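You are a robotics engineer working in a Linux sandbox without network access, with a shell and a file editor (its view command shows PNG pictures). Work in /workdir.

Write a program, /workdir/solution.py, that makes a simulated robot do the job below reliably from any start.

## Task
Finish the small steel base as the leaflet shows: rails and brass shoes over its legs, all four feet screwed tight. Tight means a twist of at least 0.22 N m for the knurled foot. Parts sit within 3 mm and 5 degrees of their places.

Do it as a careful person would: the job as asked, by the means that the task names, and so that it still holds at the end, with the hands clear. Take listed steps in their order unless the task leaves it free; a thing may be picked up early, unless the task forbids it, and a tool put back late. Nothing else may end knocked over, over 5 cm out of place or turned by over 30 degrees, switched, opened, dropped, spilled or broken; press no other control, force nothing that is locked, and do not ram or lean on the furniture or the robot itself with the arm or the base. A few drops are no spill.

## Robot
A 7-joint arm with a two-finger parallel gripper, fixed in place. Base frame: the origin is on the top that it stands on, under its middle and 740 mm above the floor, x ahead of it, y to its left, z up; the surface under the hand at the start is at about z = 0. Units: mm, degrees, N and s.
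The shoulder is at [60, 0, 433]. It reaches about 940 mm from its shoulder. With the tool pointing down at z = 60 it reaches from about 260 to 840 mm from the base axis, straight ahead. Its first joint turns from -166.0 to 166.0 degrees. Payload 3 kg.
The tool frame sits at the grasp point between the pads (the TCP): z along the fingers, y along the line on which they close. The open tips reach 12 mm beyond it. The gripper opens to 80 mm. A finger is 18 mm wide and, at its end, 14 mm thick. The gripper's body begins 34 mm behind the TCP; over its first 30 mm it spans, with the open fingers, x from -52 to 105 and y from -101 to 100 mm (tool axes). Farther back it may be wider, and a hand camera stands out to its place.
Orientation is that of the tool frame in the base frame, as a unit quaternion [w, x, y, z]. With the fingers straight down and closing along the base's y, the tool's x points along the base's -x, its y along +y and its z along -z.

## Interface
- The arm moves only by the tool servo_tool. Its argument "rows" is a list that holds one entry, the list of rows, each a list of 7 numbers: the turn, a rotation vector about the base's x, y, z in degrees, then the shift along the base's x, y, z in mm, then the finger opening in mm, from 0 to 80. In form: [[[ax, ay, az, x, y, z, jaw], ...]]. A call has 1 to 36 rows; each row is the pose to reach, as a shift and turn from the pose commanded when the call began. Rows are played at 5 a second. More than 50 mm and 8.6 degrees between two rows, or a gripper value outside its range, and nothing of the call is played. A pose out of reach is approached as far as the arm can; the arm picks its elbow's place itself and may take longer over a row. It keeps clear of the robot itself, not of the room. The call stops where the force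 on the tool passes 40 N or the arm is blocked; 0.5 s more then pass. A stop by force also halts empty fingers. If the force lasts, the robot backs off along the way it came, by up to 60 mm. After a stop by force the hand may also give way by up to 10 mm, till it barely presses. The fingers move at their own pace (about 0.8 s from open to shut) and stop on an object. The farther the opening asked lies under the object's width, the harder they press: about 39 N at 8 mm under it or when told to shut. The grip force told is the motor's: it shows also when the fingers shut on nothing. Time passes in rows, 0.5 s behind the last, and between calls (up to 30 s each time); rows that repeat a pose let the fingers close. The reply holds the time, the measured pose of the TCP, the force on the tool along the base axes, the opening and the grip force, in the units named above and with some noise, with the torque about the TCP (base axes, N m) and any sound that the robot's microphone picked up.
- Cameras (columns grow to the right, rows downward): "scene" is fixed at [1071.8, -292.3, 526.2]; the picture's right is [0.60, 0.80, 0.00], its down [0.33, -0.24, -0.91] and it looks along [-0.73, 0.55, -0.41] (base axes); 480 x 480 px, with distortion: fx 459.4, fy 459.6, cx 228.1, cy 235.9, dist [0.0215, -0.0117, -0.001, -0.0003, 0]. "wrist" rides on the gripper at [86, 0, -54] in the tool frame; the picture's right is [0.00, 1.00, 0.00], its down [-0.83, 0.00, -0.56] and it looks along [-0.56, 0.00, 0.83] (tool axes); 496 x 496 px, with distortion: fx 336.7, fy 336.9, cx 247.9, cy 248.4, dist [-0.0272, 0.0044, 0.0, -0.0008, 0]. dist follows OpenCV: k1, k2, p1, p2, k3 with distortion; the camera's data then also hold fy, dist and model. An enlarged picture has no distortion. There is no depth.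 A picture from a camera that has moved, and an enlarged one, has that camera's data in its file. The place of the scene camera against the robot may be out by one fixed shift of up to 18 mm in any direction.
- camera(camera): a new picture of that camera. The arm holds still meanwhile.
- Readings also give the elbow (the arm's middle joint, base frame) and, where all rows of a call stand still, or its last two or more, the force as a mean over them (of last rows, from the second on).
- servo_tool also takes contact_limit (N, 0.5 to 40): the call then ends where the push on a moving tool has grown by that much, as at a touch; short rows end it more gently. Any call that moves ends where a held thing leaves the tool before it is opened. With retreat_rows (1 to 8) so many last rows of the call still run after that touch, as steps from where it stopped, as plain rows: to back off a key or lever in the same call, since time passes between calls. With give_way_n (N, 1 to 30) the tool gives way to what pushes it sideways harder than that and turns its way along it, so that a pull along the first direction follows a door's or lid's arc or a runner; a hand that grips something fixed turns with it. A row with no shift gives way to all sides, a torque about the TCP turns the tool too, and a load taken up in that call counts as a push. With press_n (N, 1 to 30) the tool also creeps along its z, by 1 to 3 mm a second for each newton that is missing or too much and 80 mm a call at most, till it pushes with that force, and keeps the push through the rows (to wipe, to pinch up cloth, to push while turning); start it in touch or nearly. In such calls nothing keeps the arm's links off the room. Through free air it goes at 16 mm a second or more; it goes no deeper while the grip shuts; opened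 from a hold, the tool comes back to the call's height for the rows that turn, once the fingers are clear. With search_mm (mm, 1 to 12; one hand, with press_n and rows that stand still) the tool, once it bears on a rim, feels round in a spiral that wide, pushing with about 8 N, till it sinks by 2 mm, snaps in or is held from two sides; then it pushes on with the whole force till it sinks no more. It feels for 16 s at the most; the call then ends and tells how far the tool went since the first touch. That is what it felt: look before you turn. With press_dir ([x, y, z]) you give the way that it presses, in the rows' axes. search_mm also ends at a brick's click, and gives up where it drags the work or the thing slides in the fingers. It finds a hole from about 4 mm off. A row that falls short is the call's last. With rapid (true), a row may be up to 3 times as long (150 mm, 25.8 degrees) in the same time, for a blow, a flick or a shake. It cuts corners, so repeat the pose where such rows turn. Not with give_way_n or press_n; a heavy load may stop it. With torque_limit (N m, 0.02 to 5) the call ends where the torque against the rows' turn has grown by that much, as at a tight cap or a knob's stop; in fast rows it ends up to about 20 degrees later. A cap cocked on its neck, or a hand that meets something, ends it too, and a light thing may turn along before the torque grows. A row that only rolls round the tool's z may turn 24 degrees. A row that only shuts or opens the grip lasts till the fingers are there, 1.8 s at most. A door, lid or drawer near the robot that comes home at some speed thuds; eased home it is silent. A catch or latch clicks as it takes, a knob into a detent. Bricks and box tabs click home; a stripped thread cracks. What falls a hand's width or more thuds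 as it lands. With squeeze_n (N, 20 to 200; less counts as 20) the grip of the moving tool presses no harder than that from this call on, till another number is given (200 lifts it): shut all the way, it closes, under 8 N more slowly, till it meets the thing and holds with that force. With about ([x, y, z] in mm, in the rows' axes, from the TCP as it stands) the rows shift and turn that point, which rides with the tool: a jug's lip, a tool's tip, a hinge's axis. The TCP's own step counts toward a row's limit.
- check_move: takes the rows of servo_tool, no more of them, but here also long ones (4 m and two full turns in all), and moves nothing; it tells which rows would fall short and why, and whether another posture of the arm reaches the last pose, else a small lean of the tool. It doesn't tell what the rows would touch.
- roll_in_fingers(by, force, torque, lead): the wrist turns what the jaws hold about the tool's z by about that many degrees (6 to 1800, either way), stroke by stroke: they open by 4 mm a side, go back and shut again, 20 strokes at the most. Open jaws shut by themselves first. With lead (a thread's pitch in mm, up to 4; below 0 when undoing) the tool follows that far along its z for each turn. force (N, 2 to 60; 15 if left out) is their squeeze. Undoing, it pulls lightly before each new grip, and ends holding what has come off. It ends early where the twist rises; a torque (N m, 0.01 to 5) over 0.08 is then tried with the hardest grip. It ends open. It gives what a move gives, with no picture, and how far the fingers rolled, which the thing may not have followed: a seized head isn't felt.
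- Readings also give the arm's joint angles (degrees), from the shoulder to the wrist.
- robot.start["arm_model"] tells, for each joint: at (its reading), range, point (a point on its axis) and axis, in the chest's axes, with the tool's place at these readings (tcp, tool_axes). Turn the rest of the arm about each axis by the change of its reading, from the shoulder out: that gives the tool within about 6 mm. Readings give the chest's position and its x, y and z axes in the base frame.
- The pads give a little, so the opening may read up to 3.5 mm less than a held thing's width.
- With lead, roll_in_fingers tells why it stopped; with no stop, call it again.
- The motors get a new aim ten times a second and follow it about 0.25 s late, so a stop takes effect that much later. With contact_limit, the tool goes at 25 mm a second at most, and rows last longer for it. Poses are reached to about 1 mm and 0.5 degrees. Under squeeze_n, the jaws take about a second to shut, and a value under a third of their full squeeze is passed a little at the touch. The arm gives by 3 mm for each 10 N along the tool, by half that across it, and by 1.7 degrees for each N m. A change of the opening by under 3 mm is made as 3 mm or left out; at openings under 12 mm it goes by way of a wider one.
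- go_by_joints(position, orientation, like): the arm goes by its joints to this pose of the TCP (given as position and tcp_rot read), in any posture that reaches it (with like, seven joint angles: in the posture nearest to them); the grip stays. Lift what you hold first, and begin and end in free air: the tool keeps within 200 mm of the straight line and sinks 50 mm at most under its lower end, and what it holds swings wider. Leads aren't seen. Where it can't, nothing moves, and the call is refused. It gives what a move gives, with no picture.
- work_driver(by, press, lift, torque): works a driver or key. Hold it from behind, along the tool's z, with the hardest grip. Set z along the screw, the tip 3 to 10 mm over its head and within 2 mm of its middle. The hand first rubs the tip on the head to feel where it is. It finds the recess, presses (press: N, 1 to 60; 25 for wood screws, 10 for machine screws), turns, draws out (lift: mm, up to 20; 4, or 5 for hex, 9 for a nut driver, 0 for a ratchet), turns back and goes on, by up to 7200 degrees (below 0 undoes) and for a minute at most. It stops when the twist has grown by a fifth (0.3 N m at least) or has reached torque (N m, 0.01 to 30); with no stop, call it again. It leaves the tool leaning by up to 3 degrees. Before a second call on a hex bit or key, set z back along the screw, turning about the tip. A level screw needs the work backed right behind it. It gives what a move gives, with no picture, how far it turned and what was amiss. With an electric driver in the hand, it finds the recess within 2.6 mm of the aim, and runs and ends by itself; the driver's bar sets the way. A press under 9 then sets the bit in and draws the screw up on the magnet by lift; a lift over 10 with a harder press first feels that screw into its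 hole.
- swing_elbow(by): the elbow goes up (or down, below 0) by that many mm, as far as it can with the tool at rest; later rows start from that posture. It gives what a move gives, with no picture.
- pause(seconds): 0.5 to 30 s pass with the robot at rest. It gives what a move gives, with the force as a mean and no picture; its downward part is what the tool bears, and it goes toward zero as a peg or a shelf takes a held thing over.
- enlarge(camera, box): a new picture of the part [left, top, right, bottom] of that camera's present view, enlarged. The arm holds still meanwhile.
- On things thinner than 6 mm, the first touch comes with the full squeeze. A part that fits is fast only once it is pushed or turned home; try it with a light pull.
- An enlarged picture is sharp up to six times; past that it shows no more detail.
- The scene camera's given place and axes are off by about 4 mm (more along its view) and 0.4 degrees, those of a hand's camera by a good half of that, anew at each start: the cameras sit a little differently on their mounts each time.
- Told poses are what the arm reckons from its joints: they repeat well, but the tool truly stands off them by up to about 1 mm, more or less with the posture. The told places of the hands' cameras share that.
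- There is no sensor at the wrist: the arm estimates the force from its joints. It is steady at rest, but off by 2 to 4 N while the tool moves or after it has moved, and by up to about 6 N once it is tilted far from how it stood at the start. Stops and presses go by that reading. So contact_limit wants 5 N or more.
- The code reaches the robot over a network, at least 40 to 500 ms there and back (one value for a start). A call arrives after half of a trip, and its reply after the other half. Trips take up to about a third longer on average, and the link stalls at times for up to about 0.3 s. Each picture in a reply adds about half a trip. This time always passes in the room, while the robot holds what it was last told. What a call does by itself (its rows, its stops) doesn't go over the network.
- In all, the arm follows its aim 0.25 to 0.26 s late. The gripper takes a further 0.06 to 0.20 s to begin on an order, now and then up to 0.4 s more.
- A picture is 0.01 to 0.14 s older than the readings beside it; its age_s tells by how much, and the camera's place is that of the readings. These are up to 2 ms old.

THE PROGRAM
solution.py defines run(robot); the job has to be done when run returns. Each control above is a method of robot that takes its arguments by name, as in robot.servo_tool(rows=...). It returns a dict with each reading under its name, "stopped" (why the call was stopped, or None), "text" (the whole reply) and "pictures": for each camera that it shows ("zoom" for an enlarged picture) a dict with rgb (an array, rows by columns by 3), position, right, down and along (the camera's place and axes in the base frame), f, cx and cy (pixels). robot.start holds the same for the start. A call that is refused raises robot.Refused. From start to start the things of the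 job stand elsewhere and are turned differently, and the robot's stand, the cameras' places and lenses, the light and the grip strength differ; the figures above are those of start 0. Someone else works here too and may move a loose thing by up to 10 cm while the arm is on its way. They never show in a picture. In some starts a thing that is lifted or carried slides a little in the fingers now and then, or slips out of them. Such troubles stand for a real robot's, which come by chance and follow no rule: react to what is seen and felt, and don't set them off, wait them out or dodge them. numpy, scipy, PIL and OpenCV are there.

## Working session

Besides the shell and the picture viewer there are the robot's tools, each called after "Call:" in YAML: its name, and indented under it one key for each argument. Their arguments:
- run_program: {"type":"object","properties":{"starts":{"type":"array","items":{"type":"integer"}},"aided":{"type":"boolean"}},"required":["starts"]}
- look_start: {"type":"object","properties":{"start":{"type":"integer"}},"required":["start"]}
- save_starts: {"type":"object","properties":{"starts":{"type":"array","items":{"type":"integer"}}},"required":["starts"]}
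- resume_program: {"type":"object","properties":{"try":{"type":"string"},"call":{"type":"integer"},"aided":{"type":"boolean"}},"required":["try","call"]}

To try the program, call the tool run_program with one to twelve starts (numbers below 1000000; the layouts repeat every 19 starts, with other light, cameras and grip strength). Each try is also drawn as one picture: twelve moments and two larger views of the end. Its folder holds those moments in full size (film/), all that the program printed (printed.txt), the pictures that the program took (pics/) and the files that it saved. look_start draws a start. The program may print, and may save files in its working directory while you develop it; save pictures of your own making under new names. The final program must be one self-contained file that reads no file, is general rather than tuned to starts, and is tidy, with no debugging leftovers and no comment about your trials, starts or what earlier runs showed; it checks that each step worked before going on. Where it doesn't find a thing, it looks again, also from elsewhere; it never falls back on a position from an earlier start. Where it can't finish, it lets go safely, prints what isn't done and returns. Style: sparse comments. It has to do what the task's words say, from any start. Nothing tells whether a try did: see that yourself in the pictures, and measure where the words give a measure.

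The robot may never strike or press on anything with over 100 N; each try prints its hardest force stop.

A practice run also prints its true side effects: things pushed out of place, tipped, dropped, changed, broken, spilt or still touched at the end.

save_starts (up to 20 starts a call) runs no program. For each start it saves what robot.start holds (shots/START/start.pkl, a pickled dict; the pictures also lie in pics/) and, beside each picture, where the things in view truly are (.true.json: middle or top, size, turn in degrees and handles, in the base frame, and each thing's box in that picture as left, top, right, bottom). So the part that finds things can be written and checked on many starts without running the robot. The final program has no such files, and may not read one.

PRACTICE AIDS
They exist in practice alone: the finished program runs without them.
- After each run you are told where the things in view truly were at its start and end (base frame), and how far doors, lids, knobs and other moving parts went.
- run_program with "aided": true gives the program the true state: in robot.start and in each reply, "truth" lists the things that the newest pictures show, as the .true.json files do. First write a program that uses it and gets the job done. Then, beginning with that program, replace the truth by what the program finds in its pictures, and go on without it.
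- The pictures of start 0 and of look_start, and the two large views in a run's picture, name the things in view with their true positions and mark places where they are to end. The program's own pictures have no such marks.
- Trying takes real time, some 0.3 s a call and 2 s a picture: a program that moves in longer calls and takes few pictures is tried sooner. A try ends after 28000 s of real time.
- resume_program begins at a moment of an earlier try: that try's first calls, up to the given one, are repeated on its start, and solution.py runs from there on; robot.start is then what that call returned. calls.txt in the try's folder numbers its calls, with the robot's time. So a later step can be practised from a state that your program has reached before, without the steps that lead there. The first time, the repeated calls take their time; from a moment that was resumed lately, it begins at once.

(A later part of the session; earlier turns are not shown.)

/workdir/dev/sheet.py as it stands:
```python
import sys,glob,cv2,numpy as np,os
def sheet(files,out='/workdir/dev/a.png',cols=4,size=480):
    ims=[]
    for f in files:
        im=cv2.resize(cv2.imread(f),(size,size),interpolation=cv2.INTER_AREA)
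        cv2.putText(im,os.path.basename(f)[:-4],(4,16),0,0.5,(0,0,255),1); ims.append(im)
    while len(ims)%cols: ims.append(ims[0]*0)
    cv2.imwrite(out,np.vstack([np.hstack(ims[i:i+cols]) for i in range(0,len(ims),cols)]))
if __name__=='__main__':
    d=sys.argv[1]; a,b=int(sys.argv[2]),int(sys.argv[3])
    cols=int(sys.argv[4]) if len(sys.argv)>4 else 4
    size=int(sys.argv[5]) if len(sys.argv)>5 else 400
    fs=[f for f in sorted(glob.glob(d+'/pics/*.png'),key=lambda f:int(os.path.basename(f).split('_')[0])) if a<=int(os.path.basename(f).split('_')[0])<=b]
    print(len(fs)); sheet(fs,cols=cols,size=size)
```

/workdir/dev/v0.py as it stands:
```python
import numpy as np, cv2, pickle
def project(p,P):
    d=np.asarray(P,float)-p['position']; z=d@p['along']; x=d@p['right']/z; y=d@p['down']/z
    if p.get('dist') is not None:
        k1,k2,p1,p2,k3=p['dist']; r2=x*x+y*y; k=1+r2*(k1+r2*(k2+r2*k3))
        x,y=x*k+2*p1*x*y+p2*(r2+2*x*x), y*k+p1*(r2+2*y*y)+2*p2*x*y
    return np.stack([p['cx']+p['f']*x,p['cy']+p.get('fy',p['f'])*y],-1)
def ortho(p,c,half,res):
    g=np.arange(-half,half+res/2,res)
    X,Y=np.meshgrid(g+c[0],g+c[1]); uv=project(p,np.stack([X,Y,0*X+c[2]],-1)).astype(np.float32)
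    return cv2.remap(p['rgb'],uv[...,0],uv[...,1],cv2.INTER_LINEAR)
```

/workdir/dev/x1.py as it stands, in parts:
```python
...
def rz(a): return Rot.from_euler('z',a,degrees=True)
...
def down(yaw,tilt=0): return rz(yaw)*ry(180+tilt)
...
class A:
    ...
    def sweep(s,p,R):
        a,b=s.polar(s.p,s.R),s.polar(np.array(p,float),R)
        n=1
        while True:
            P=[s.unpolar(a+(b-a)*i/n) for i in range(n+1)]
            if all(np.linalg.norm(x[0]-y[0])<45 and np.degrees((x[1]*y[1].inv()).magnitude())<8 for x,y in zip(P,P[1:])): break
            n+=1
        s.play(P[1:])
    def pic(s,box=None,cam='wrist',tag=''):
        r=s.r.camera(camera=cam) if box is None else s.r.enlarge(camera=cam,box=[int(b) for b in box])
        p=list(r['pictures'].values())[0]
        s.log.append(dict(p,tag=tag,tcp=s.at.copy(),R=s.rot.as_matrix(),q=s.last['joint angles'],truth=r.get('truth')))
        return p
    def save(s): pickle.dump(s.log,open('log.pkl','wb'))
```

View /workdir/dev/a.png

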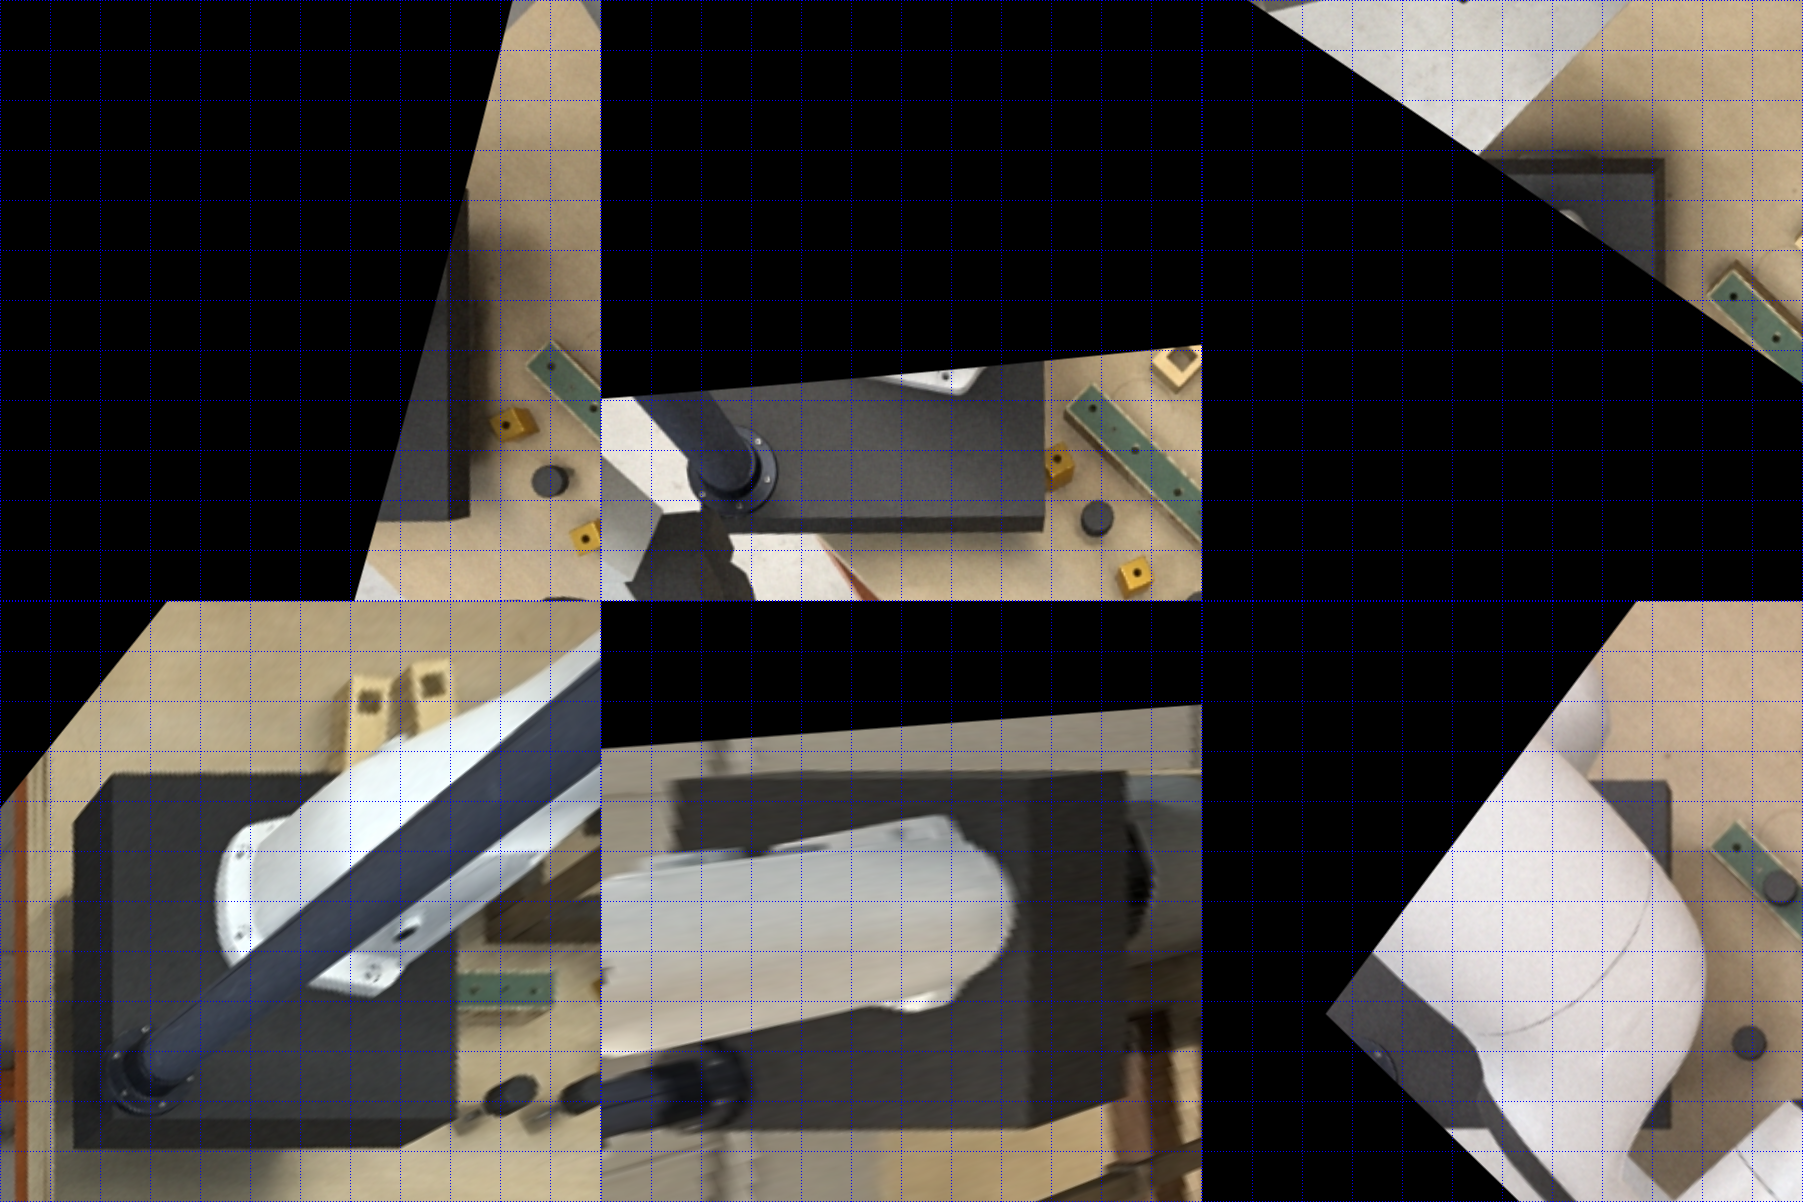

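```bash
cd /workdir
cat dev/x1.py > solution.py; cat >> solution.py <<'E'
def project(p,P):
    d=np.asarray(P,float)-p['position']; z=d@p['along']; x=d@p['right']/z; y=d@p['down']/z
    k=1+p['dist'][0]*(x*x+y*y)
    return np.array([p['cx']+p['f']*x*k,p['cy']+p['f']*y*k]),z
def run(robot):
    a=A(robot)
    s=robot.start['pictures']['scene']
    aim=s['position']+s['along']*(100-s['position'][2])/s['along'][2]
    az=np.degrees(np.arctan2(aim[1],aim[0]-60))
    a.sweep([*a.p[:2],420],a.R)
    a.sweep([*aim[:2],520],down(az))
    def zoom(w,P,mm,tag):
        uv,z=project(w,P); half=int(np.clip(mm*w['f']/z,42,240))
        if uv.min()<10 or uv.max()>486: return
        u,v=np.clip(uv,half,496-half).astype(int)
        a.pic([u-half,v-half,u+half,v+half],tag=tag)
    base=None
    for k,off in enumerate((0,-160,160)):
        c=np.r_[aim[:2],780]+rz(az).apply([0,off,0])
        R=down(np.degrees(np.arctan2(c[1],c[0]-60))+180,34)
        a.sweep(c-R.apply([86,0,-54]),R)
        w=a.pic(tag='wide'); T=a.log[-1]['truth']
        for t in T:
            if 'base' in t['name']: base=t
            if k==0 and ('shoe' in t['name'] or 'foot' in t['name']): zoom(w,t['centre'],40,t['name'])
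            if k==0 and 'rail' in t['name']: zoom(w,t['centre'],t['size'][0]*.55,t['name'])
            if k==0 and 'base' in t['name']: zoom(w,[*t['centre'][:2],140],165,t['name'])
    if base:
        legs=[np.r_[base['centre'][:2],140]+rz(base['yaw']).apply([x,y,0]) for x in (-125,125) for y in (-80,80)]
        leg=min(legs,key=lambda l:np.linalg.norm(l[:2]-aim[:2]))
        az=np.degrees(np.arctan2(leg[1],leg[0]-60))
        for yaw,tilt,cam in ((180,34,[0,0,300]),(180,0,[30,0,110]),(90,0,[85,0,90]),(90,0,[30,40,200]),(0,0,[30,-40,110]),(0,-20,[120,0,110]),(0,25,[0,0,110]),(-80,0,[30,0,110]),(-80,0,[85,0,90])):
            R=down(az+yaw,tilt)
            c=leg+rz(az+yaw).apply([-cam[0],cam[1],cam[2]])
            a.sweep(c-R.apply([86,0,-54]),R)
            robot.pause(seconds=.5)
            cw=dict(position=c,along=R.apply([-.56,0,.828]),right=R.apply([0,1,0]),down=R.apply([-.828,0,-.56]),f=336.7,cx=248,cy=248,dist=[-.027])
            zoom(cw,leg,16,'ring')
    a.save()
E
```

```text
(no output)
```

Call:
run_program:
  starts: [0,1,2,3,4,5,6,7,8,9]
  aided: true

```text
start 0: the program ran to its end; ended at 23 s after 20 calls; force stops 0; side effects: none; picture: runs/007_start0/film.png
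truly, at the start (base frame, mm): long walnut rail middle [90.0, 334.0, 7.0], turned 93.0 degrees; long walnut rail middle [-6.0, 325.0, 7.0], turned 90.0 degrees; short maple rail middle [503.0, 382.0, 7.0], turned 89.0 degrees; short maple rail middle [612.0, 432.0, 7.0], turned 79.0 degrees; brass leg shoe middle [419.0, 87.0, 17.0], turned -156.0 degrees; brass leg shoe middle [246.0, 240.0, 17.0], turned -121.0 degrees; brass leg shoe middle [475.0, 70.0, 17.0], turned -56.0 degrees; brass leg shoe middle [239.0, 140.0, 17.0], turned -160.0 degrees; knurled foot middle [325.0, 226.0, 18.0], turned 120.0 degrees; knurled foot middle [478.0, 147.0, 18.0], turned -86.0 degrees; knurled foot middle [312.0, 100.0, 18.0], turned 7.0 degrees; knurled foot middle [617.0, 210.0, 22.0], turned 0.0 degrees; small steel base middle [300.0, 375.0, 70.0], turned 0.0 degrees
truly, at the end (base frame, mm): long walnut rail middle [90.0, 334.0, 7.0], turned 93.0 degrees; long walnut rail middle [-6.0, 325.0, 7.0], turned 90.0 degrees; short maple rail middle [503.0, 382.0, 7.0], turned 89.0 degrees; short maple rail middle [612.0, 432.0, 7.0], turned 79.0 degrees; brass leg shoe middle [419.0, 87.0, 17.0], turned -156.0 degrees; brass leg shoe middle [246.0, 240.0, 17.0], turned -121.0 degrees; brass leg shoe middle [475.0, 70.0, 17.0], turned -56.0 degrees; brass leg shoe middle [239.0, 140.0, 17.0], turned -160.0 degrees; knurled foot middle [325.0, 226.0, 18.0], turned 120.0 degrees; knurled foot middle [478.0, 147.0, 18.0], turned -86.0 degrees; knurled foot middle [312.0, 100.0, 18.0], turned 7.0 degrees; knurled foot middle [617.0, 210.0, 22.0], turned 0.0 degrees
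move 2 err [-0.6  0.   0.6] [ 0.   -0.11  0.  ] [23.6, -15.4, 3.3, 137.1, 1.0, 58.3, 26.3] [1.5, -2.1, 0.3] None 1.1
move 6 err [-0.4  0.2 -0.4] [ 0.15 -0.06  0.35] [38.9, -34.1, 7.3, 138.1, 4.3, 75.8, -4.3] [1.7, -1.8, 0.2] None 3.3
move 23 err [ 0.1  0.1 -0. ] [-0.2  -0.07 -0.02] [84.2, -62.4, -17.2, 137.6, -29.8, 72.3, -155.1] [3.0, -0.8, -1.4] None 8.9
move 4 err [ 0.  -0.4  0.7] [-0.05  0.2  -0.27] [72.1, -60.4, -23.8, 134.1, -38.0, 73.7, -149.4] [3.4, -2.2, -1.0] None 18.7
move 7 err [-0.4 -0.4  0.1] [-0.04 -0.32 -0.12] [98.7, -54.9, -15.2, 135.9, -23.1, 65.4, -161.5] [2.6, -0.8, 2.0] None 21.8

start 1: the program ran to its end; ended at 18 s after 20 calls; force stops 0; side effects: none; picture: runs/007_start1/film.png
truly, at the start (base frame, mm): long walnut rail middle [685.0, 186.0, 7.0], turned -42.0 degrees; long walnut rail middle [747.0, 328.0, 7.0], turned -43.0 degrees; short maple rail middle [442.0, -171.0, 7.0], turned -40.0 degrees; short maple rail middle [382.0, -271.0, 7.0], turned -44.0 degrees; brass leg shoe middle [489.0, 181.0, 17.0], turned 47.0 degrees; brass leg shoe middle [424.0, 263.0, 17.0], turned -4.0 degrees; brass leg shoe middle [531.0, 249.0, 17.0], turned 142.0 degrees; brass leg shoe middle [397.0, 186.0, 17.0], turned 100.0 degrees; knurled foot middle [333.0, 87.0, 18.0], turned -21.0 degrees; knurled foot middle [415.0, 121.0, 18.0], turned -37.0 degrees; knurled foot middle [255.0, -42.0, 22.0], turned -135.0 degrees; knurled foot middle [222.0, 122.0, 18.0], turned -96.0 degrees; small steel base middle [548.0, 18.0, 70.0], turned -135.0 degrees
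truly, at the end (base frame, mm): long walnut rail middle [685.0, 186.0, 7.0], turned -42.0 degrees; long walnut rail middle [747.0, 328.0, 7.0], turned -43.0 degrees; short maple rail middle [442.0, -171.0, 7.0], turned -40.0 degrees; short maple rail middle [382.0, -271.0, 7.0], turned -44.0 degrees; brass leg shoe middle [489.0, 181.0, 17.0], turned 47.0 degrees; brass leg shoe middle [424.0, 263.0, 17.0], turned -4.0 degrees; brass leg shoe middle [531.0, 249.0, 17.0], turned 142.0 degrees; brass leg shoe middle [397.0, 186.0, 17.0], turned 100.0 degrees; knurled foot middle [333.0, 87.0, 18.0], turned -21.0 degrees; knurled foot middle [415.0, 121.0, 18.0], turned -37.0 degrees; knurled foot middle [255.0, -42.0, 22.0], turned -135.0 degrees; knurled foot middle [222.0, 122.0, 18.0], turned -96.0 degrees
move 4 err [-0.3 -0.1  0.5] [ 0.  0. -0.] [46.3, -15.0, 1.4, 136.8, 0.4, 58.2, 47.5] [-0.5, -0.1, 0.2] None 1.4
move 7 err [-0.1  0.9  0.1] [-0.1  -0.13 -0.19] [35.3, -16.7, -20.5, 122.4, -6.1, 73.4, 5.3] [1.0, -1.7, 0.9] None 4.2
move 23 err [ 0.2  0.8 -0.7] [-0.01  0.23 -0.13] [65.1, -51.0, -31.5, 127.4, -40.6, 68.5, -149.9] [1.0, 1.7, -1.1] None 9.7
move 4 err [ 0.1  0.5 -0.7] [ 0.23 -0.13  0.12] [55.7, -51.3, -37.4, 123.9, -46.6, 70.2, -147.0] [1.1, 0.7, -2.3] None 14.3
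move 7 err [ 0.6 -0.9 -0.3] [0.23 0.01 0.1 ] [78.4, -44.3, -31.3, 125.3, -34.9, 62.8, -154.9] [0.6, -0.9, -0.2] None 17.4

start 2: the program ran to its end; ended at 17 s after 20 calls; force stops 0; side effects: none; picture: runs/007_start2/film.png
truly, at the start (base frame, mm): long walnut rail middle [84.0, 333.0, 7.0], turned 94.0 degrees; long walnut rail middle [-30.0, 320.0, 7.0], turned -104.0 degrees; short maple rail middle [502.0, 473.0, 7.0], turned 101.0 degrees; short maple rail middle [608.0, 429.0, 7.0], turned 92.0 degrees; brass leg shoe middle [259.0, 42.0, 17.0], turned -12.0 degrees; brass leg shoe middle [287.0, 151.0, 17.0], turned 101.0 degrees; brass leg shoe middle [308.0, 220.0, 17.0], turned 90.0 degrees; brass leg shoe middle [547.0, 271.0, 17.0], turned 100.0 degrees; knurled foot middle [212.0, 160.0, 18.0], turned 92.0 degrees; knurled foot middle [586.0, 127.0, 18.0], turned 37.0 degrees; knurled foot middle [549.0, 210.0, 22.0], turned 0.0 degrees; knurled foot middle [617.0, 210.0, 22.0], turned 0.0 degrees; small steel base middle [300.0, 375.0, 70.0], turned 0.0 degrees
truly, at the end (base frame, mm): long walnut rail middle [84.0, 333.0, 7.0], turned 94.0 degrees; long walnut rail middle [-30.0, 320.0, 7.0], turned -104.0 degrees; short maple rail middle [502.0, 473.0, 7.0], turned 101.0 degrees; short maple rail middle [608.0, 429.0, 7.0], turned 92.0 degrees; brass leg shoe middle [259.0, 42.0, 17.0], turned -12.0 degrees; brass leg shoe middle [287.0, 151.0, 17.0], turned 101.0 degrees; brass leg shoe middle [308.0, 220.0, 17.0], turned 90.0 degrees; brass leg shoe middle [547.0, 271.0, 17.0], turned 100.0 degrees; knurled foot middle [212.0, 160.0, 18.0], turned 92.0 degrees; knurled foot middle [586.0, 127.0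, 18.0], turned 37.0 degrees; knurled foot middle [549.0, 210.0, 22.0], turned 0.0 degrees; knurled foot middle [617.0, 210.0, 22.0], turned 0.0 degrees
move 3 err [-0.2 -0.8  0. ] [ 0.   -0.11 -0.  ] [49.9, -16.5, 3.9, 138.2, 1.3, 58.3, 52.8] [-2.0, 1.4, -1.0] None 1.2
move 7 err [ 0.  -0.3  0.4] [0.   0.26 0.28] [57.5, -23.3, -4.2, 129.5, -1.6, 73.9, 1.1] [0.2, -0.2, -0.6] None 3.3
move 23 err [ 0.   0.3 -0.2] [ 0.04  0.02 -0.04] [94.1, -54.4, -23.4, 132.8, -33.4, 67.8, -154.0] [-1.1, 1.2, -0.6] None 8.6
move 4 err [ 0.4 -0.2 -0.1] [-0.01  0.07  0.26] [83.5, -53.1, -29.7, 129.1, -40.0, 69.3, -150.2] [-1.6, 1.2, 0.5] None 14.0
move 7 err [-0.8  0.1 -0.4] [-0.1  -0.1   0.03] [107.7, -47.2, -21.7, 130.5, -27.3, 62.4, -159.3] [0.1, 1.0, 0.9] None 16.5

start 3: the program ran to its end; ended at 15 s after 20 calls; force stops 0; side effects: none; picture: runs/007_start3/film.png
truly, at the start (base frame, mm): long walnut rail middle [101.0, 327.0, 7.0], turned 87.0 degrees; long walnut rail middle [-2.0, 328.0, 7.0], turned 84.0 degrees; short maple rail middle [501.0, 393.0, 7.0], turned 89.0 degrees; short maple rail middle [617.0, 365.0, 7.0], turned 77.0 degrees; brass leg shoe middle [459.0, 106.0, 17.0], turned 179.0 degrees; brass leg shoe middle [249.0, 158.0, 17.0], turned 41.0 degrees; brass leg shoe middle [397.0, 124.0, 17.0], turned 122.0 degrees; brass leg shoe middle [336.0, 178.0, 17.0], turned 89.0 degrees; knurled foot middle [179.0, 225.0, 18.0], turned 43.0 degrees; knurled foot middle [717.0, 205.0, 18.0], turned 51.0 degrees; knurled foot middle [603.0, 183.0, 21.0], turned 177.0 degrees; knurled foot middle [547.0, 109.0, 18.0], turned -65.0 degrees
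truly, at the end (base frame, mm): long walnut rail middle [101.0, 327.0, 7.0], turned 87.0 degrees; long walnut rail middle [-2.0, 328.0, 7.0], turned 84.0 degrees; short maple rail middle [501.0, 393.0, 7.0], turned 89.0 degrees; short maple rail middle [617.0, 365.0, 7.0], turned 77.0 degrees; brass leg shoe middle [459.0, 106.0, 17.0], turned 179.0 degrees; brass leg shoe middle [249.0, 158.0, 17.0], turned 41.0 degrees; brass leg shoe middle [397.0, 124.0, 17.0], turned 122.0 degrees; brass leg shoe middle [336.0, 178.0, 17.0], turned 89.0 degrees; knurled foot middle [179.0, 225.0, 18.0], turned 43.0 degrees; knurled foot middle [717.0, 205.0, 18.0], turned 51.0 degrees; knurled foot middle [603.0, 183.0, 21.0], turned 177.0 degrees; knurled foot middle [547.0, 109.0, 18.0], turned -65.0 degrees
move 3 err [-0.4 -0.1  1. ] [-0.   -0.11 -0.  ] [28.5, -15.3, -30.6, 134.7, -9.0, 58.8, 3.5] [-0.5, 0.2, -3.1] None 1.2
move 11 err [-0.9 -0.2  0.1] [-0.01 -0.26 -0.17] [53.7, -38.6, -3.4, 141.3, -2.3, 77.2, 2.5] [1.0, -0.2, -1.2] None 4.0
move 23 err [ 0.1 -0.2 -0.2] [-0.15 -0.11 -0.04] [99.2, -70.2, -19.4, 138.0, -39.1, 82.1, -145.8] [-2.3, 0.2, -1.7] None 9.2
move 4 err [-0.5 -0.2  0.3] [ 0.06  0.22 -0.05] [87.6, -70.0, -25.5, 134.3, -48.4, 86.0, -139.8] [-0.3, 1.1, -2.3] None 12.9
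move 7 err [-0.2  0.2 -0.1] [ 0.02 -0.04  0.21] [116.0, -62.4, -20.3, 136.5, -34.2, 73.5, -151.8] [-0.2, -0.5, -1.9] None 15.2

start 4: the program ran to its end; ended at 15 s after 20 calls; force stops 0; side effects: none; picture: runs/007_start4/film.png
truly, at the start (base frame, mm): long walnut rail middle [694.0, 106.0, 7.0], turned -92.0 degrees; long walnut rail middle [763.0, 105.0, 7.0], turned -90.0 degrees; short maple rail middle [312.0, -43.0, 7.0], turned -90.0 degrees; short maple rail middle [242.0, -107.0, 7.0], turned -93.0 degrees; brass leg shoe middle [567.0, 165.0, 17.0], turned -125.0 degrees; brass leg shoe middle [450.0, 289.0, 17.0], turned -65.0 degrees; brass leg shoe middle [576.0, 300.0, 17.0], turned 107.0 degrees; brass leg shoe middle [508.0, 173.0, 17.0], turned -153.0 degrees; knurled foot middle [299.0, 295.0, 18.0], turned 95.0 degrees; knurled foot middle [573.0, 244.0, 18.0], turned -83.0 degrees; knurled foot middle [391.0, 312.0, 18.0], turned 7.0 degrees; knurled foot middle [231.0, 264.0, 18.0], turned -137.0 degrees; small steel base middle [500.0, 25.0, 70.0], turned 180.0 degrees
truly, at the end (base frame, mm): long walnut rail middle [694.0, 106.0, 7.0], turned -92.0 degrees; long walnut rail middle [763.0, 105.0, 7.0], turned -90.0 degrees; short maple rail middle [312.0, -43.0, 7.0], turned -90.0 degrees; short maple rail middle [242.0, -107.0, 7.0], turned -93.0 degrees; brass leg shoe middle [567.0, 165.0, 17.0], turned -125.0 degrees; brass leg shoe middle [450.0, 289.0, 17.0], turned -65.0 degrees; brass leg shoe middle [576.0, 300.0, 17.0], turned 107.0 degrees; brass leg shoe middle [508.0, 173.0, 17.0], turned -153.0 degrees; knurled foot middle [299.0, 295.0, 18.0], turned 95.0 degrees; knurled foot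 middle [573.0, 244.0, 18.0], turned -83.0 degrees; knurled foot middle [391.0, 312.0, 18.0], turned 7.0 degrees; knurled foot middle [231.0, 264.0, 18.0], turned -137.0 degrees
move 3 err [-0.7  0.1  0.6] [-0.   -0.11 -0.  ] [11.5, -11.5, 0.5, 133.2, 0.1, 58.2, 12.0] [-1.6, -0.2, -2.3] None 1.2
move 3 err [-0.6  0.2  0.4] [ 0.05 -0.34  0.17] [15.4, -12.4, 2.6, 119.2, 0.5, 72.8, -0.5] [-1.6, 0.2, -1.4] None 2.5
move 23 err [ 0.2 -0.3  0.1] [0.15 0.09 0.22] [44.3, -39.0, -18.3, 127.2, -18.9, 57.1, -166.2] [0.3, 0.6, 0.2] None 7.9
move 4 err [ 0.2 -0.7  0.3] [ 0.19  0.17 -0.  ] [35.2, -36.3, -25.1, 123.5, -23.7, 57.4, -163.0] [0.2, 2.1, 3.0] None 12.6
move 7 err [-0.8 -0.2  0.2] [-0.03  0.02 -0.16] [55.3, -33.4, -14.0, 124.4, -13.1, 54.7, -170.4] [-0.3, 0.5, -0.1] None 14.9

start 5: the program ran to its end; ended at 14 s after 20 calls; force stops 0; side effects: none; picture: runs/007_start5/film.png
truly, at the start (base frame, mm): long walnut rail middle [712.0, -109.0, 7.0], turned -85.0 degrees; long walnut rail middle [833.0, 17.0, 7.0], turned 94.0 degrees; short maple rail middle [289.0, -285.0, 7.0], turned 84.0 degrees; short maple rail middle [201.0, -266.0, 7.0], turned -86.0 degrees; brass leg shoe middle [516.0, 56.0, 17.0], turned 116.0 degrees; brass leg shoe middle [583.0, 25.0, 17.0], turned -96.0 degrees; brass leg shoe middle [635.0, 27.0, 17.0], turned 65.0 degrees; brass leg shoe middle [507.0, -32.0, 17.0], turned -33.0 degrees; knurled foot middle [612.0, -38.0, 18.0], turned -85.0 degrees; knurled foot middle [427.0, 119.0, 18.0], turned -69.0 degrees; knurled foot middle [342.0, 121.0, 18.0], turned 122.0 degrees; small steel base middle [500.0, -175.0, 70.0], turned 180.0 degrees
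truly, at the end (base frame, mm): long walnut rail middle [712.0, -109.0, 7.0], turned -85.0 degrees; long walnut rail middle [833.0, 17.0, 7.0], turned 94.0 degrees; short maple rail middle [289.0, -285.0, 7.0], turned 84.0 degrees; short maple rail middle [201.0, -266.0, 7.0], turned -86.0 degrees; brass leg shoe middle [516.0, 56.0, 17.0], turned 116.0 degrees; brass leg shoe middle [583.0, 25.0, 17.0], turned -96.0 degrees; brass leg shoe middle [635.0, 27.0, 17.0], turned 65.0 degrees; brass leg shoe middle [507.0, -32.0, 17.0], turned -33.0 degrees; knurled foot middle [612.0, -38.0, 18.0], turned -85.0 degrees; knurled foot middle [427.0, 119.0, 18.0], turned -69.0 degrees; knurled foot middle [342.0, 121.0, 18.0], turned 122.0 degrees; knurled foot middle [215.0, 41.0, 18.0], turned -43.0 degrees
move 3 err [-0.8 -0.3  0.3] [-0.   -0.11  0.  ] [-21.9, -19.8, -2.8, 141.3, -1.1, 58.4, -24.0] [1.0, -1.1, 0.2] None 1.2
move 4 err [0.3 0.6 0.3] [-0.11  0.01 -0.06] [-18.9, -5.2, 3.9, 111.3, 0.2, 73.9, -0.2] [0.8, 0.4, 1.5] None 2.6
move 23 err [-0.1  0.3 -0.2] [-0.03  0.13  0.21] [3.8, -30.8, -14.2, 122.6, -11.9, 53.8, -171.7] [0.3, -1.2, 1.8] None 7.8
move 4 err [ 0.  -0.6 -0.1] [ 0.12  0.37 -0.09] [-5.1, -27.4, -20.7, 118.8, -15.3, 54.0, -169.3] [0.5, 0.2, 0.4] None 11.3
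move 7 err [-0.5  0.6 -0.5] [-0.07  0.03 -0.28] [12.2, -25.9, -8.2, 119.5, -6.3, 52.3, -175.3] [0.9, -0.6, 1.1] None 13.4

start 6: the program ran to its end; ended at 16 s after 20 calls; force stops 0; side effects: none; picture: runs/007_start6/film.png
truly, at the start (base frame, mm): long walnut rail middle [721.0, 275.0, 7.0], turned -45.0 degrees; long walnut rail middle [800.0, 362.0, 7.0], turned 135.0 degrees; short maple rail middle [487.0, -80.0, 7.0], turned -45.0 degrees; short maple rail middle [389.0, -139.0, 7.0], turned -42.0 degrees; brass leg shoe middle [465.0, 362.0, 17.0], turned 33.0 degrees; brass leg shoe middle [592.0, 317.0, 17.0], turned -73.0 degrees; brass leg shoe middle [448.0, 259.0, 17.0], turned 146.0 degrees; brass leg shoe middle [241.0, 171.0, 17.0], turned -71.0 degrees; knurled foot middle [557.0, 221.0, 18.0], turned 152.0 degrees; knurled foot middle [464.0, 183.0, 18.0], turned -8.0 degrees; knurled foot middle [221.0, 2.0, 18.0], turned 155.0 degrees; knurled foot middle [303.0, 96.0, 18.0], turned -52.0 degrees; small steel base middle [619.0, 88.0, 70.0], turned -135.0 degrees
truly, at the end (base frame, mm): long walnut rail middle [721.0, 275.0, 7.0], turned -45.0 degrees; long walnut rail middle [800.0, 362.0, 7.0], turned 135.0 degrees; short maple rail middle [487.0, -80.0, 7.0], turned -45.0 degrees; short maple rail middle [389.0, -139.0, 7.0], turned -42.0 degrees; brass leg shoe middle [465.0, 362.0, 17.0], turned 33.0 degrees; brass leg shoe middle [592.0, 317.0, 17.0], turned -73.0 degrees; brass leg shoe middle [448.0, 259.0, 17.0], turned 146.0 degrees; brass leg shoe middle [241.0, 171.0, 17.0], turned -71.0 degrees; knurled foot middle [557.0, 221.0, 18.0], turned 152.0 degrees; knurled foot middle [464.0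, 183.0, 18.0], turned -8.0 degrees; knurled foot middle [221.0, 2.0, 18.0], turned 155.0 degrees; knurled foot middle [303.0, 96.0, 18.0], turned -52.0 degrees
move 2 err [-0.6  0.4  0.3] [-0.   -0.11 -0.  ] [-5.6, -22.8, -2.0, 144.1, -0.9, 58.6, -7.0] [-0.4, 0.5, -0.3] None 1.0
move 9 err [-0.4  0.7  0.1] [-0.2  -0.16 -0.12] [10.2, 4.6, 14.2, 99.8, -1.3, 75.8, 1.0] [0.3, -0.4, 1.4] None 3.5
move 23 err [-0.4 -0.2 -0. ] [-0.16 -0.05  0.09] [22.9, -20.3, 0.7, 114.9, 0.3, 51.5, -180.5] [-0.6, 0.0, 0.1] None 8.7
move 4 err [-0.3 -0.6 -0. ] [0.14 0.08 0.03] [16.1, -16.6, -6.5, 111.2, -2.8, 51.4, -178.1] [-0.7, -0.3, 0.5] None 13.2
move 7 err [-0.6 -0.2 -0.1] [-0.1   0.32 -0.29] [31.8, -16.6, 6.2, 111.2, 2.7, 51.6, -181.5] [0.4, 1.1, 2.0] None 15.6

start 7: the program ran to its end; ended at 14 s after 20 calls; force stops 0; side effects: none; picture: runs/007_start7/film.png
truly, at the start (base frame, mm): long walnut rail middle [676.0, 324.0, 7.0], turned -51.0 degrees; long walnut rail middle [722.0, 499.0, 7.0], turned 133.0 degrees; short maple rail middle [468.0, -58.0, 7.0], turned -41.0 degrees; short maple rail middle [319.0, -65.0, 7.0], turned -57.0 degrees; brass leg shoe middle [490.0, 298.0, 17.0], turned 124.0 degrees; brass leg shoe middle [443.0, 250.0, 17.0], turned 155.0 degrees; brass leg shoe middle [407.0, 296.0, 17.0], turned -86.0 degrees; brass leg shoe middle [277.0, 212.0, 17.0], turned -136.0 degrees; knurled foot middle [439.0, 369.0, 18.0], turned 30.0 degrees; knurled foot middle [334.0, 370.0, 18.0], turned -18.0 degrees; small steel base middle [548.0, 159.0, 70.0], turned -135.0 degrees
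truly, at the end (base frame, mm): long walnut rail middle [676.0, 324.0, 7.0], turned -51.0 degrees; long walnut rail middle [722.0, 499.0, 7.0], turned 133.0 degrees; short maple rail middle [468.0, -58.0, 7.0], turned -41.0 degrees; short maple rail middle [319.0, -65.0, 7.0], turned -57.0 degrees; brass leg shoe middle [490.0, 298.0, 17.0], turned 124.0 degrees; brass leg shoe middle [443.0, 250.0, 17.0], turned 155.0 degrees; brass leg shoe middle [407.0, 296.0, 17.0], turned -86.0 degrees; brass leg shoe middle [277.0, 212.0, 17.0], turned -136.0 degrees; knurled foot middle [439.0, 369.0, 18.0], turned 30.0 degrees; knurled foot middle [231.0, 119.0, 18.0], turned 110.0 degrees; knurled foot middle [334.0, 370.0, 18.0], turned -18.0 degrees; knurled foot middle [351.0, 76.0, 18.0], turned -132.0 degrees
move 4 err [-0.7 -0.5  0. ] [ 0.11  0.   -0.  ] [49.7, -16.9, 1.9, 138.7, 0.8, 58.2, 51.1] [1.4, 0.7, -0.5] None 1.5
move 6 err [ 0.3 -0.3  0. ] [0.3  0.2  0.25] [42.2, -7.0, -12.0, 113.3, -1.2, 73.6, 0.8] [1.7, 0.7, 0.7] None 3.3
move 23 err [-0.  -0.2  0.4] [-0.25  0.14 -0.03] [68.0, -36.3, -27.4, 122.7, -26.1, 58.1, -161.5] [2.2, -1.5, -0.5] None 8.4
move 4 err [-0.1  0.  -0.2] [0.16 0.1  0.1 ] [60.6, -35.1, -34.8, 119.3, -30.6, 58.5, -158.8] [2.0, 0.7, 0.1] None 11.2
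move 7 err [-0.2 -0.8  1. ] [-0.01  0.05  0.07] [79.8, -30.8, -25.1, 120.1, -20.5, 55.1, -165.8] [1.6, -0.4, -0.3] None 14.1

start 8: the program ran to its end; ended at 17 s after 20 calls; force stops 0; side effects: none; picture: runs/007_start8/film.png
truly, at the start (base frame, mm): long walnut rail middle [619.0, 317.0, 7.0], turned -45.0 degrees; long walnut rail middle [741.0, 341.0, 7.0], turned -50.0 degrees; short maple rail middle [407.0, -63.0, 7.0], turned -40.0 degrees; short maple rail middle [342.0, -149.0, 7.0], turned -30.0 degrees; brass leg shoe middle [492.0, 330.0, 17.0], turned -74.0 degrees; brass leg shoe middle [500.0, 249.0, 17.0], turned -161.0 degrees; brass leg shoe middle [459.0, 212.0, 17.0], turned -128.0 degrees; brass leg shoe middle [553.0, 286.0, 17.0], turned -12.0 degrees; knurled foot middle [414.0, 168.0, 18.0], turned -116.0 degrees; knurled foot middle [405.0, 261.0, 18.0], turned -179.0 degrees; knurled foot middle [273.0, 86.0, 21.0], turned -68.0 degrees; knurled foot middle [292.0, 197.0, 18.0], turned -59.0 degrees
truly, at the end (base frame, mm): long walnut rail middle [619.0, 317.0, 7.0], turned -45.0 degrees; long walnut rail middle [741.0, 341.0, 7.0], turned -50.0 degrees; short maple rail middle [407.0, -63.0, 7.0], turned -40.0 degrees; short maple rail middle [342.0, -149.0, 7.0], turned -30.0 degrees; brass leg shoe middle [492.0, 330.0, 17.0], turned -74.0 degrees; brass leg shoe middle [500.0, 249.0, 17.0], turned -161.0 degrees; brass leg shoe middle [459.0, 212.0, 17.0], turned -128.0 degrees; brass leg shoe middle [553.0, 286.0, 17.0], turned -12.0 degrees; knurled foot middle [414.0, 168.0, 18.0], turned -116.0 degrees; knurled foot middle [405.0, 261.0, 18.0], turned -179.0 degrees; knurled foot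 middle [273.0, 86.0, 21.0], turned -68.0 degrees; knurled foot middle [292.0, 197.0, 18.0], turned -59.0 degrees
move 2 err [-0.4  0.6  0.3] [ 0.   -0.11  0.  ] [-30.8, -18.5, -0.9, 140.2, -0.4, 58.2, -31.5] [0.3, 0.3, 0.2] None 1.0
move 12 err [ 0.5 -0.2 -0.2] [0.17 0.28 0.06] [-6.8, -13.2, 30.6, 117.9, 7.2, 73.8, -5.9] [-0.1, -0.8, 1.4] None 4.8
move 23 err [ 0.1 -0.3 -0. ] [-0.18 -0.12 -0.09] [27.7, -35.8, -0.6, 127.4, -0.9, 54.5, -179.4] [2.9, -0.6, -1.4] None 10.2
move 4 err [ 0.4 -0.8  0.5] [-0.2  -0.09  0.24] [19.2, -31.7, -7.7, 124.0, -6.6, 53.6, -175.6] [3.7, 1.2, -1.6] None 14.6
move 7 err [ 0.2 -0.1  0.5] [-0.27  0.08 -0.13] [37.3, -31.5, 5.5, 124.0, 4.6, 53.7, -183.3] [3.7, -0.4, 0.2] None 16.8

start 9: the program ran to its end; ended at 16 s after 20 calls; force stops 0; side effects: none; picture: runs/007_start9/film.png
truly, at the start (base frame, mm): long walnut rail middle [195.0, 350.0, 7.0], turned 89.0 degrees; long walnut rail middle [79.0, 331.0, 7.0], turned 97.0 degrees; short maple rail middle [622.0, 445.0, 7.0], turned 90.0 degrees; short maple rail middle [731.0, 373.0, 7.0], turned 103.0 degrees; brass leg shoe middle [318.0, 111.0, 17.0], turned -18.0 degrees; brass leg shoe middle [392.0, 226.0, 17.0], turned -126.0 degrees; brass leg shoe middle [481.0, 69.0, 17.0], turned 6.0 degrees; brass leg shoe middle [315.0, 217.0, 17.0], turned 79.0 degrees; knurled foot middle [692.0, 89.0, 18.0], turned -157.0 degrees; knurled foot middle [582.0, 133.0, 18.0], turned 96.0 degrees; knurled foot middle [415.0, 163.0, 18.0], turned 90.0 degrees; knurled foot middle [717.0, 210.0, 22.0], turned 0.0 degrees
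truly, at the end (base frame, mm): long walnut rail middle [195.0, 350.0, 7.0], turned 89.0 degrees; long walnut rail middle [79.0, 331.0, 7.0], turned 97.0 degrees; short maple rail middle [622.0, 445.0, 7.0], turned 90.0 degrees; short maple rail middle [731.0, 373.0, 7.0], turned 103.0 degrees; brass leg shoe middle [318.0, 111.0, 17.0], turned -18.0 degrees; brass leg shoe middle [392.0, 226.0, 17.0], turned -126.0 degrees; brass leg shoe middle [481.0, 69.0, 17.0], turned 6.0 degrees; brass leg shoe middle [315.0, 217.0, 17.0], turned 79.0 degrees; knurled foot middle [692.0, 89.0, 18.0], turned -157.0 degrees; knurled foot middle [582.0, 133.0, 18.0], turned 96.0 degrees; knurled foot middle [415.0, 163.0, 18.0], turned 90.0 degrees; knurled foot middle [717.0, 210.0, 22.0], turned 0.0 degrees
move 4 err [-0.7  0.4  0.2] [0. 0. 0.] [-14.1, -10.9, -1.5, 132.7, -0.3, 58.3, -15.4] [-0.5, 0.7, 0.0] None 1.4
move 10 err [-0.2  0.7  0.2] [-0.14  0.07  0.04] [10.6, -26.2, 20.6, 130.3, 9.1, 74.8, -8.0] [1.3, -1.1, -0.9] None 4.0
move 23 err [ 0.3 -0.2 -0. ] [-0.14 -0.18 -0.01] [51.9, -50.0, -10.2, 135.0, -14.3, 61.0, -168.8] [1.9, 2.7, -0.9] None 9.4
move 4 err [-0.3 -0.2 -0.1] [-0.15 -0.    0.05] [40.8, -46.5, -16.9, 131.7, -21.2, 60.5, -163.9] [0.9, 0.7, -0.4] None 13.7
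move 7 err [-0.4  0.5 -0.5] [-0.07  0.04  0.04] [64.7, -43.9, -5.9, 132.3, -7.2, 57.7, -174.4] [3.6, 1.1, -0.1] None 16.0
```

```bash
cd /workdir/dev; cat > t.py <<'E'
from v0 import *
ims=[]
for s in (0,1,2,3,5,6,7,9):
    L=pickle.load(open(f'../runs/007_start{s}/log.pkl','rb'))
    ims.append([p for p in L if p['tag']=='wide'][0]['rgb'])
cv2.imwrite('a.png',np.vstack([np.hstack(ims[:4]),np.hstack(ims[4:])])[...,::-1])
E
python3 t.py
```

```text
(no output)
```

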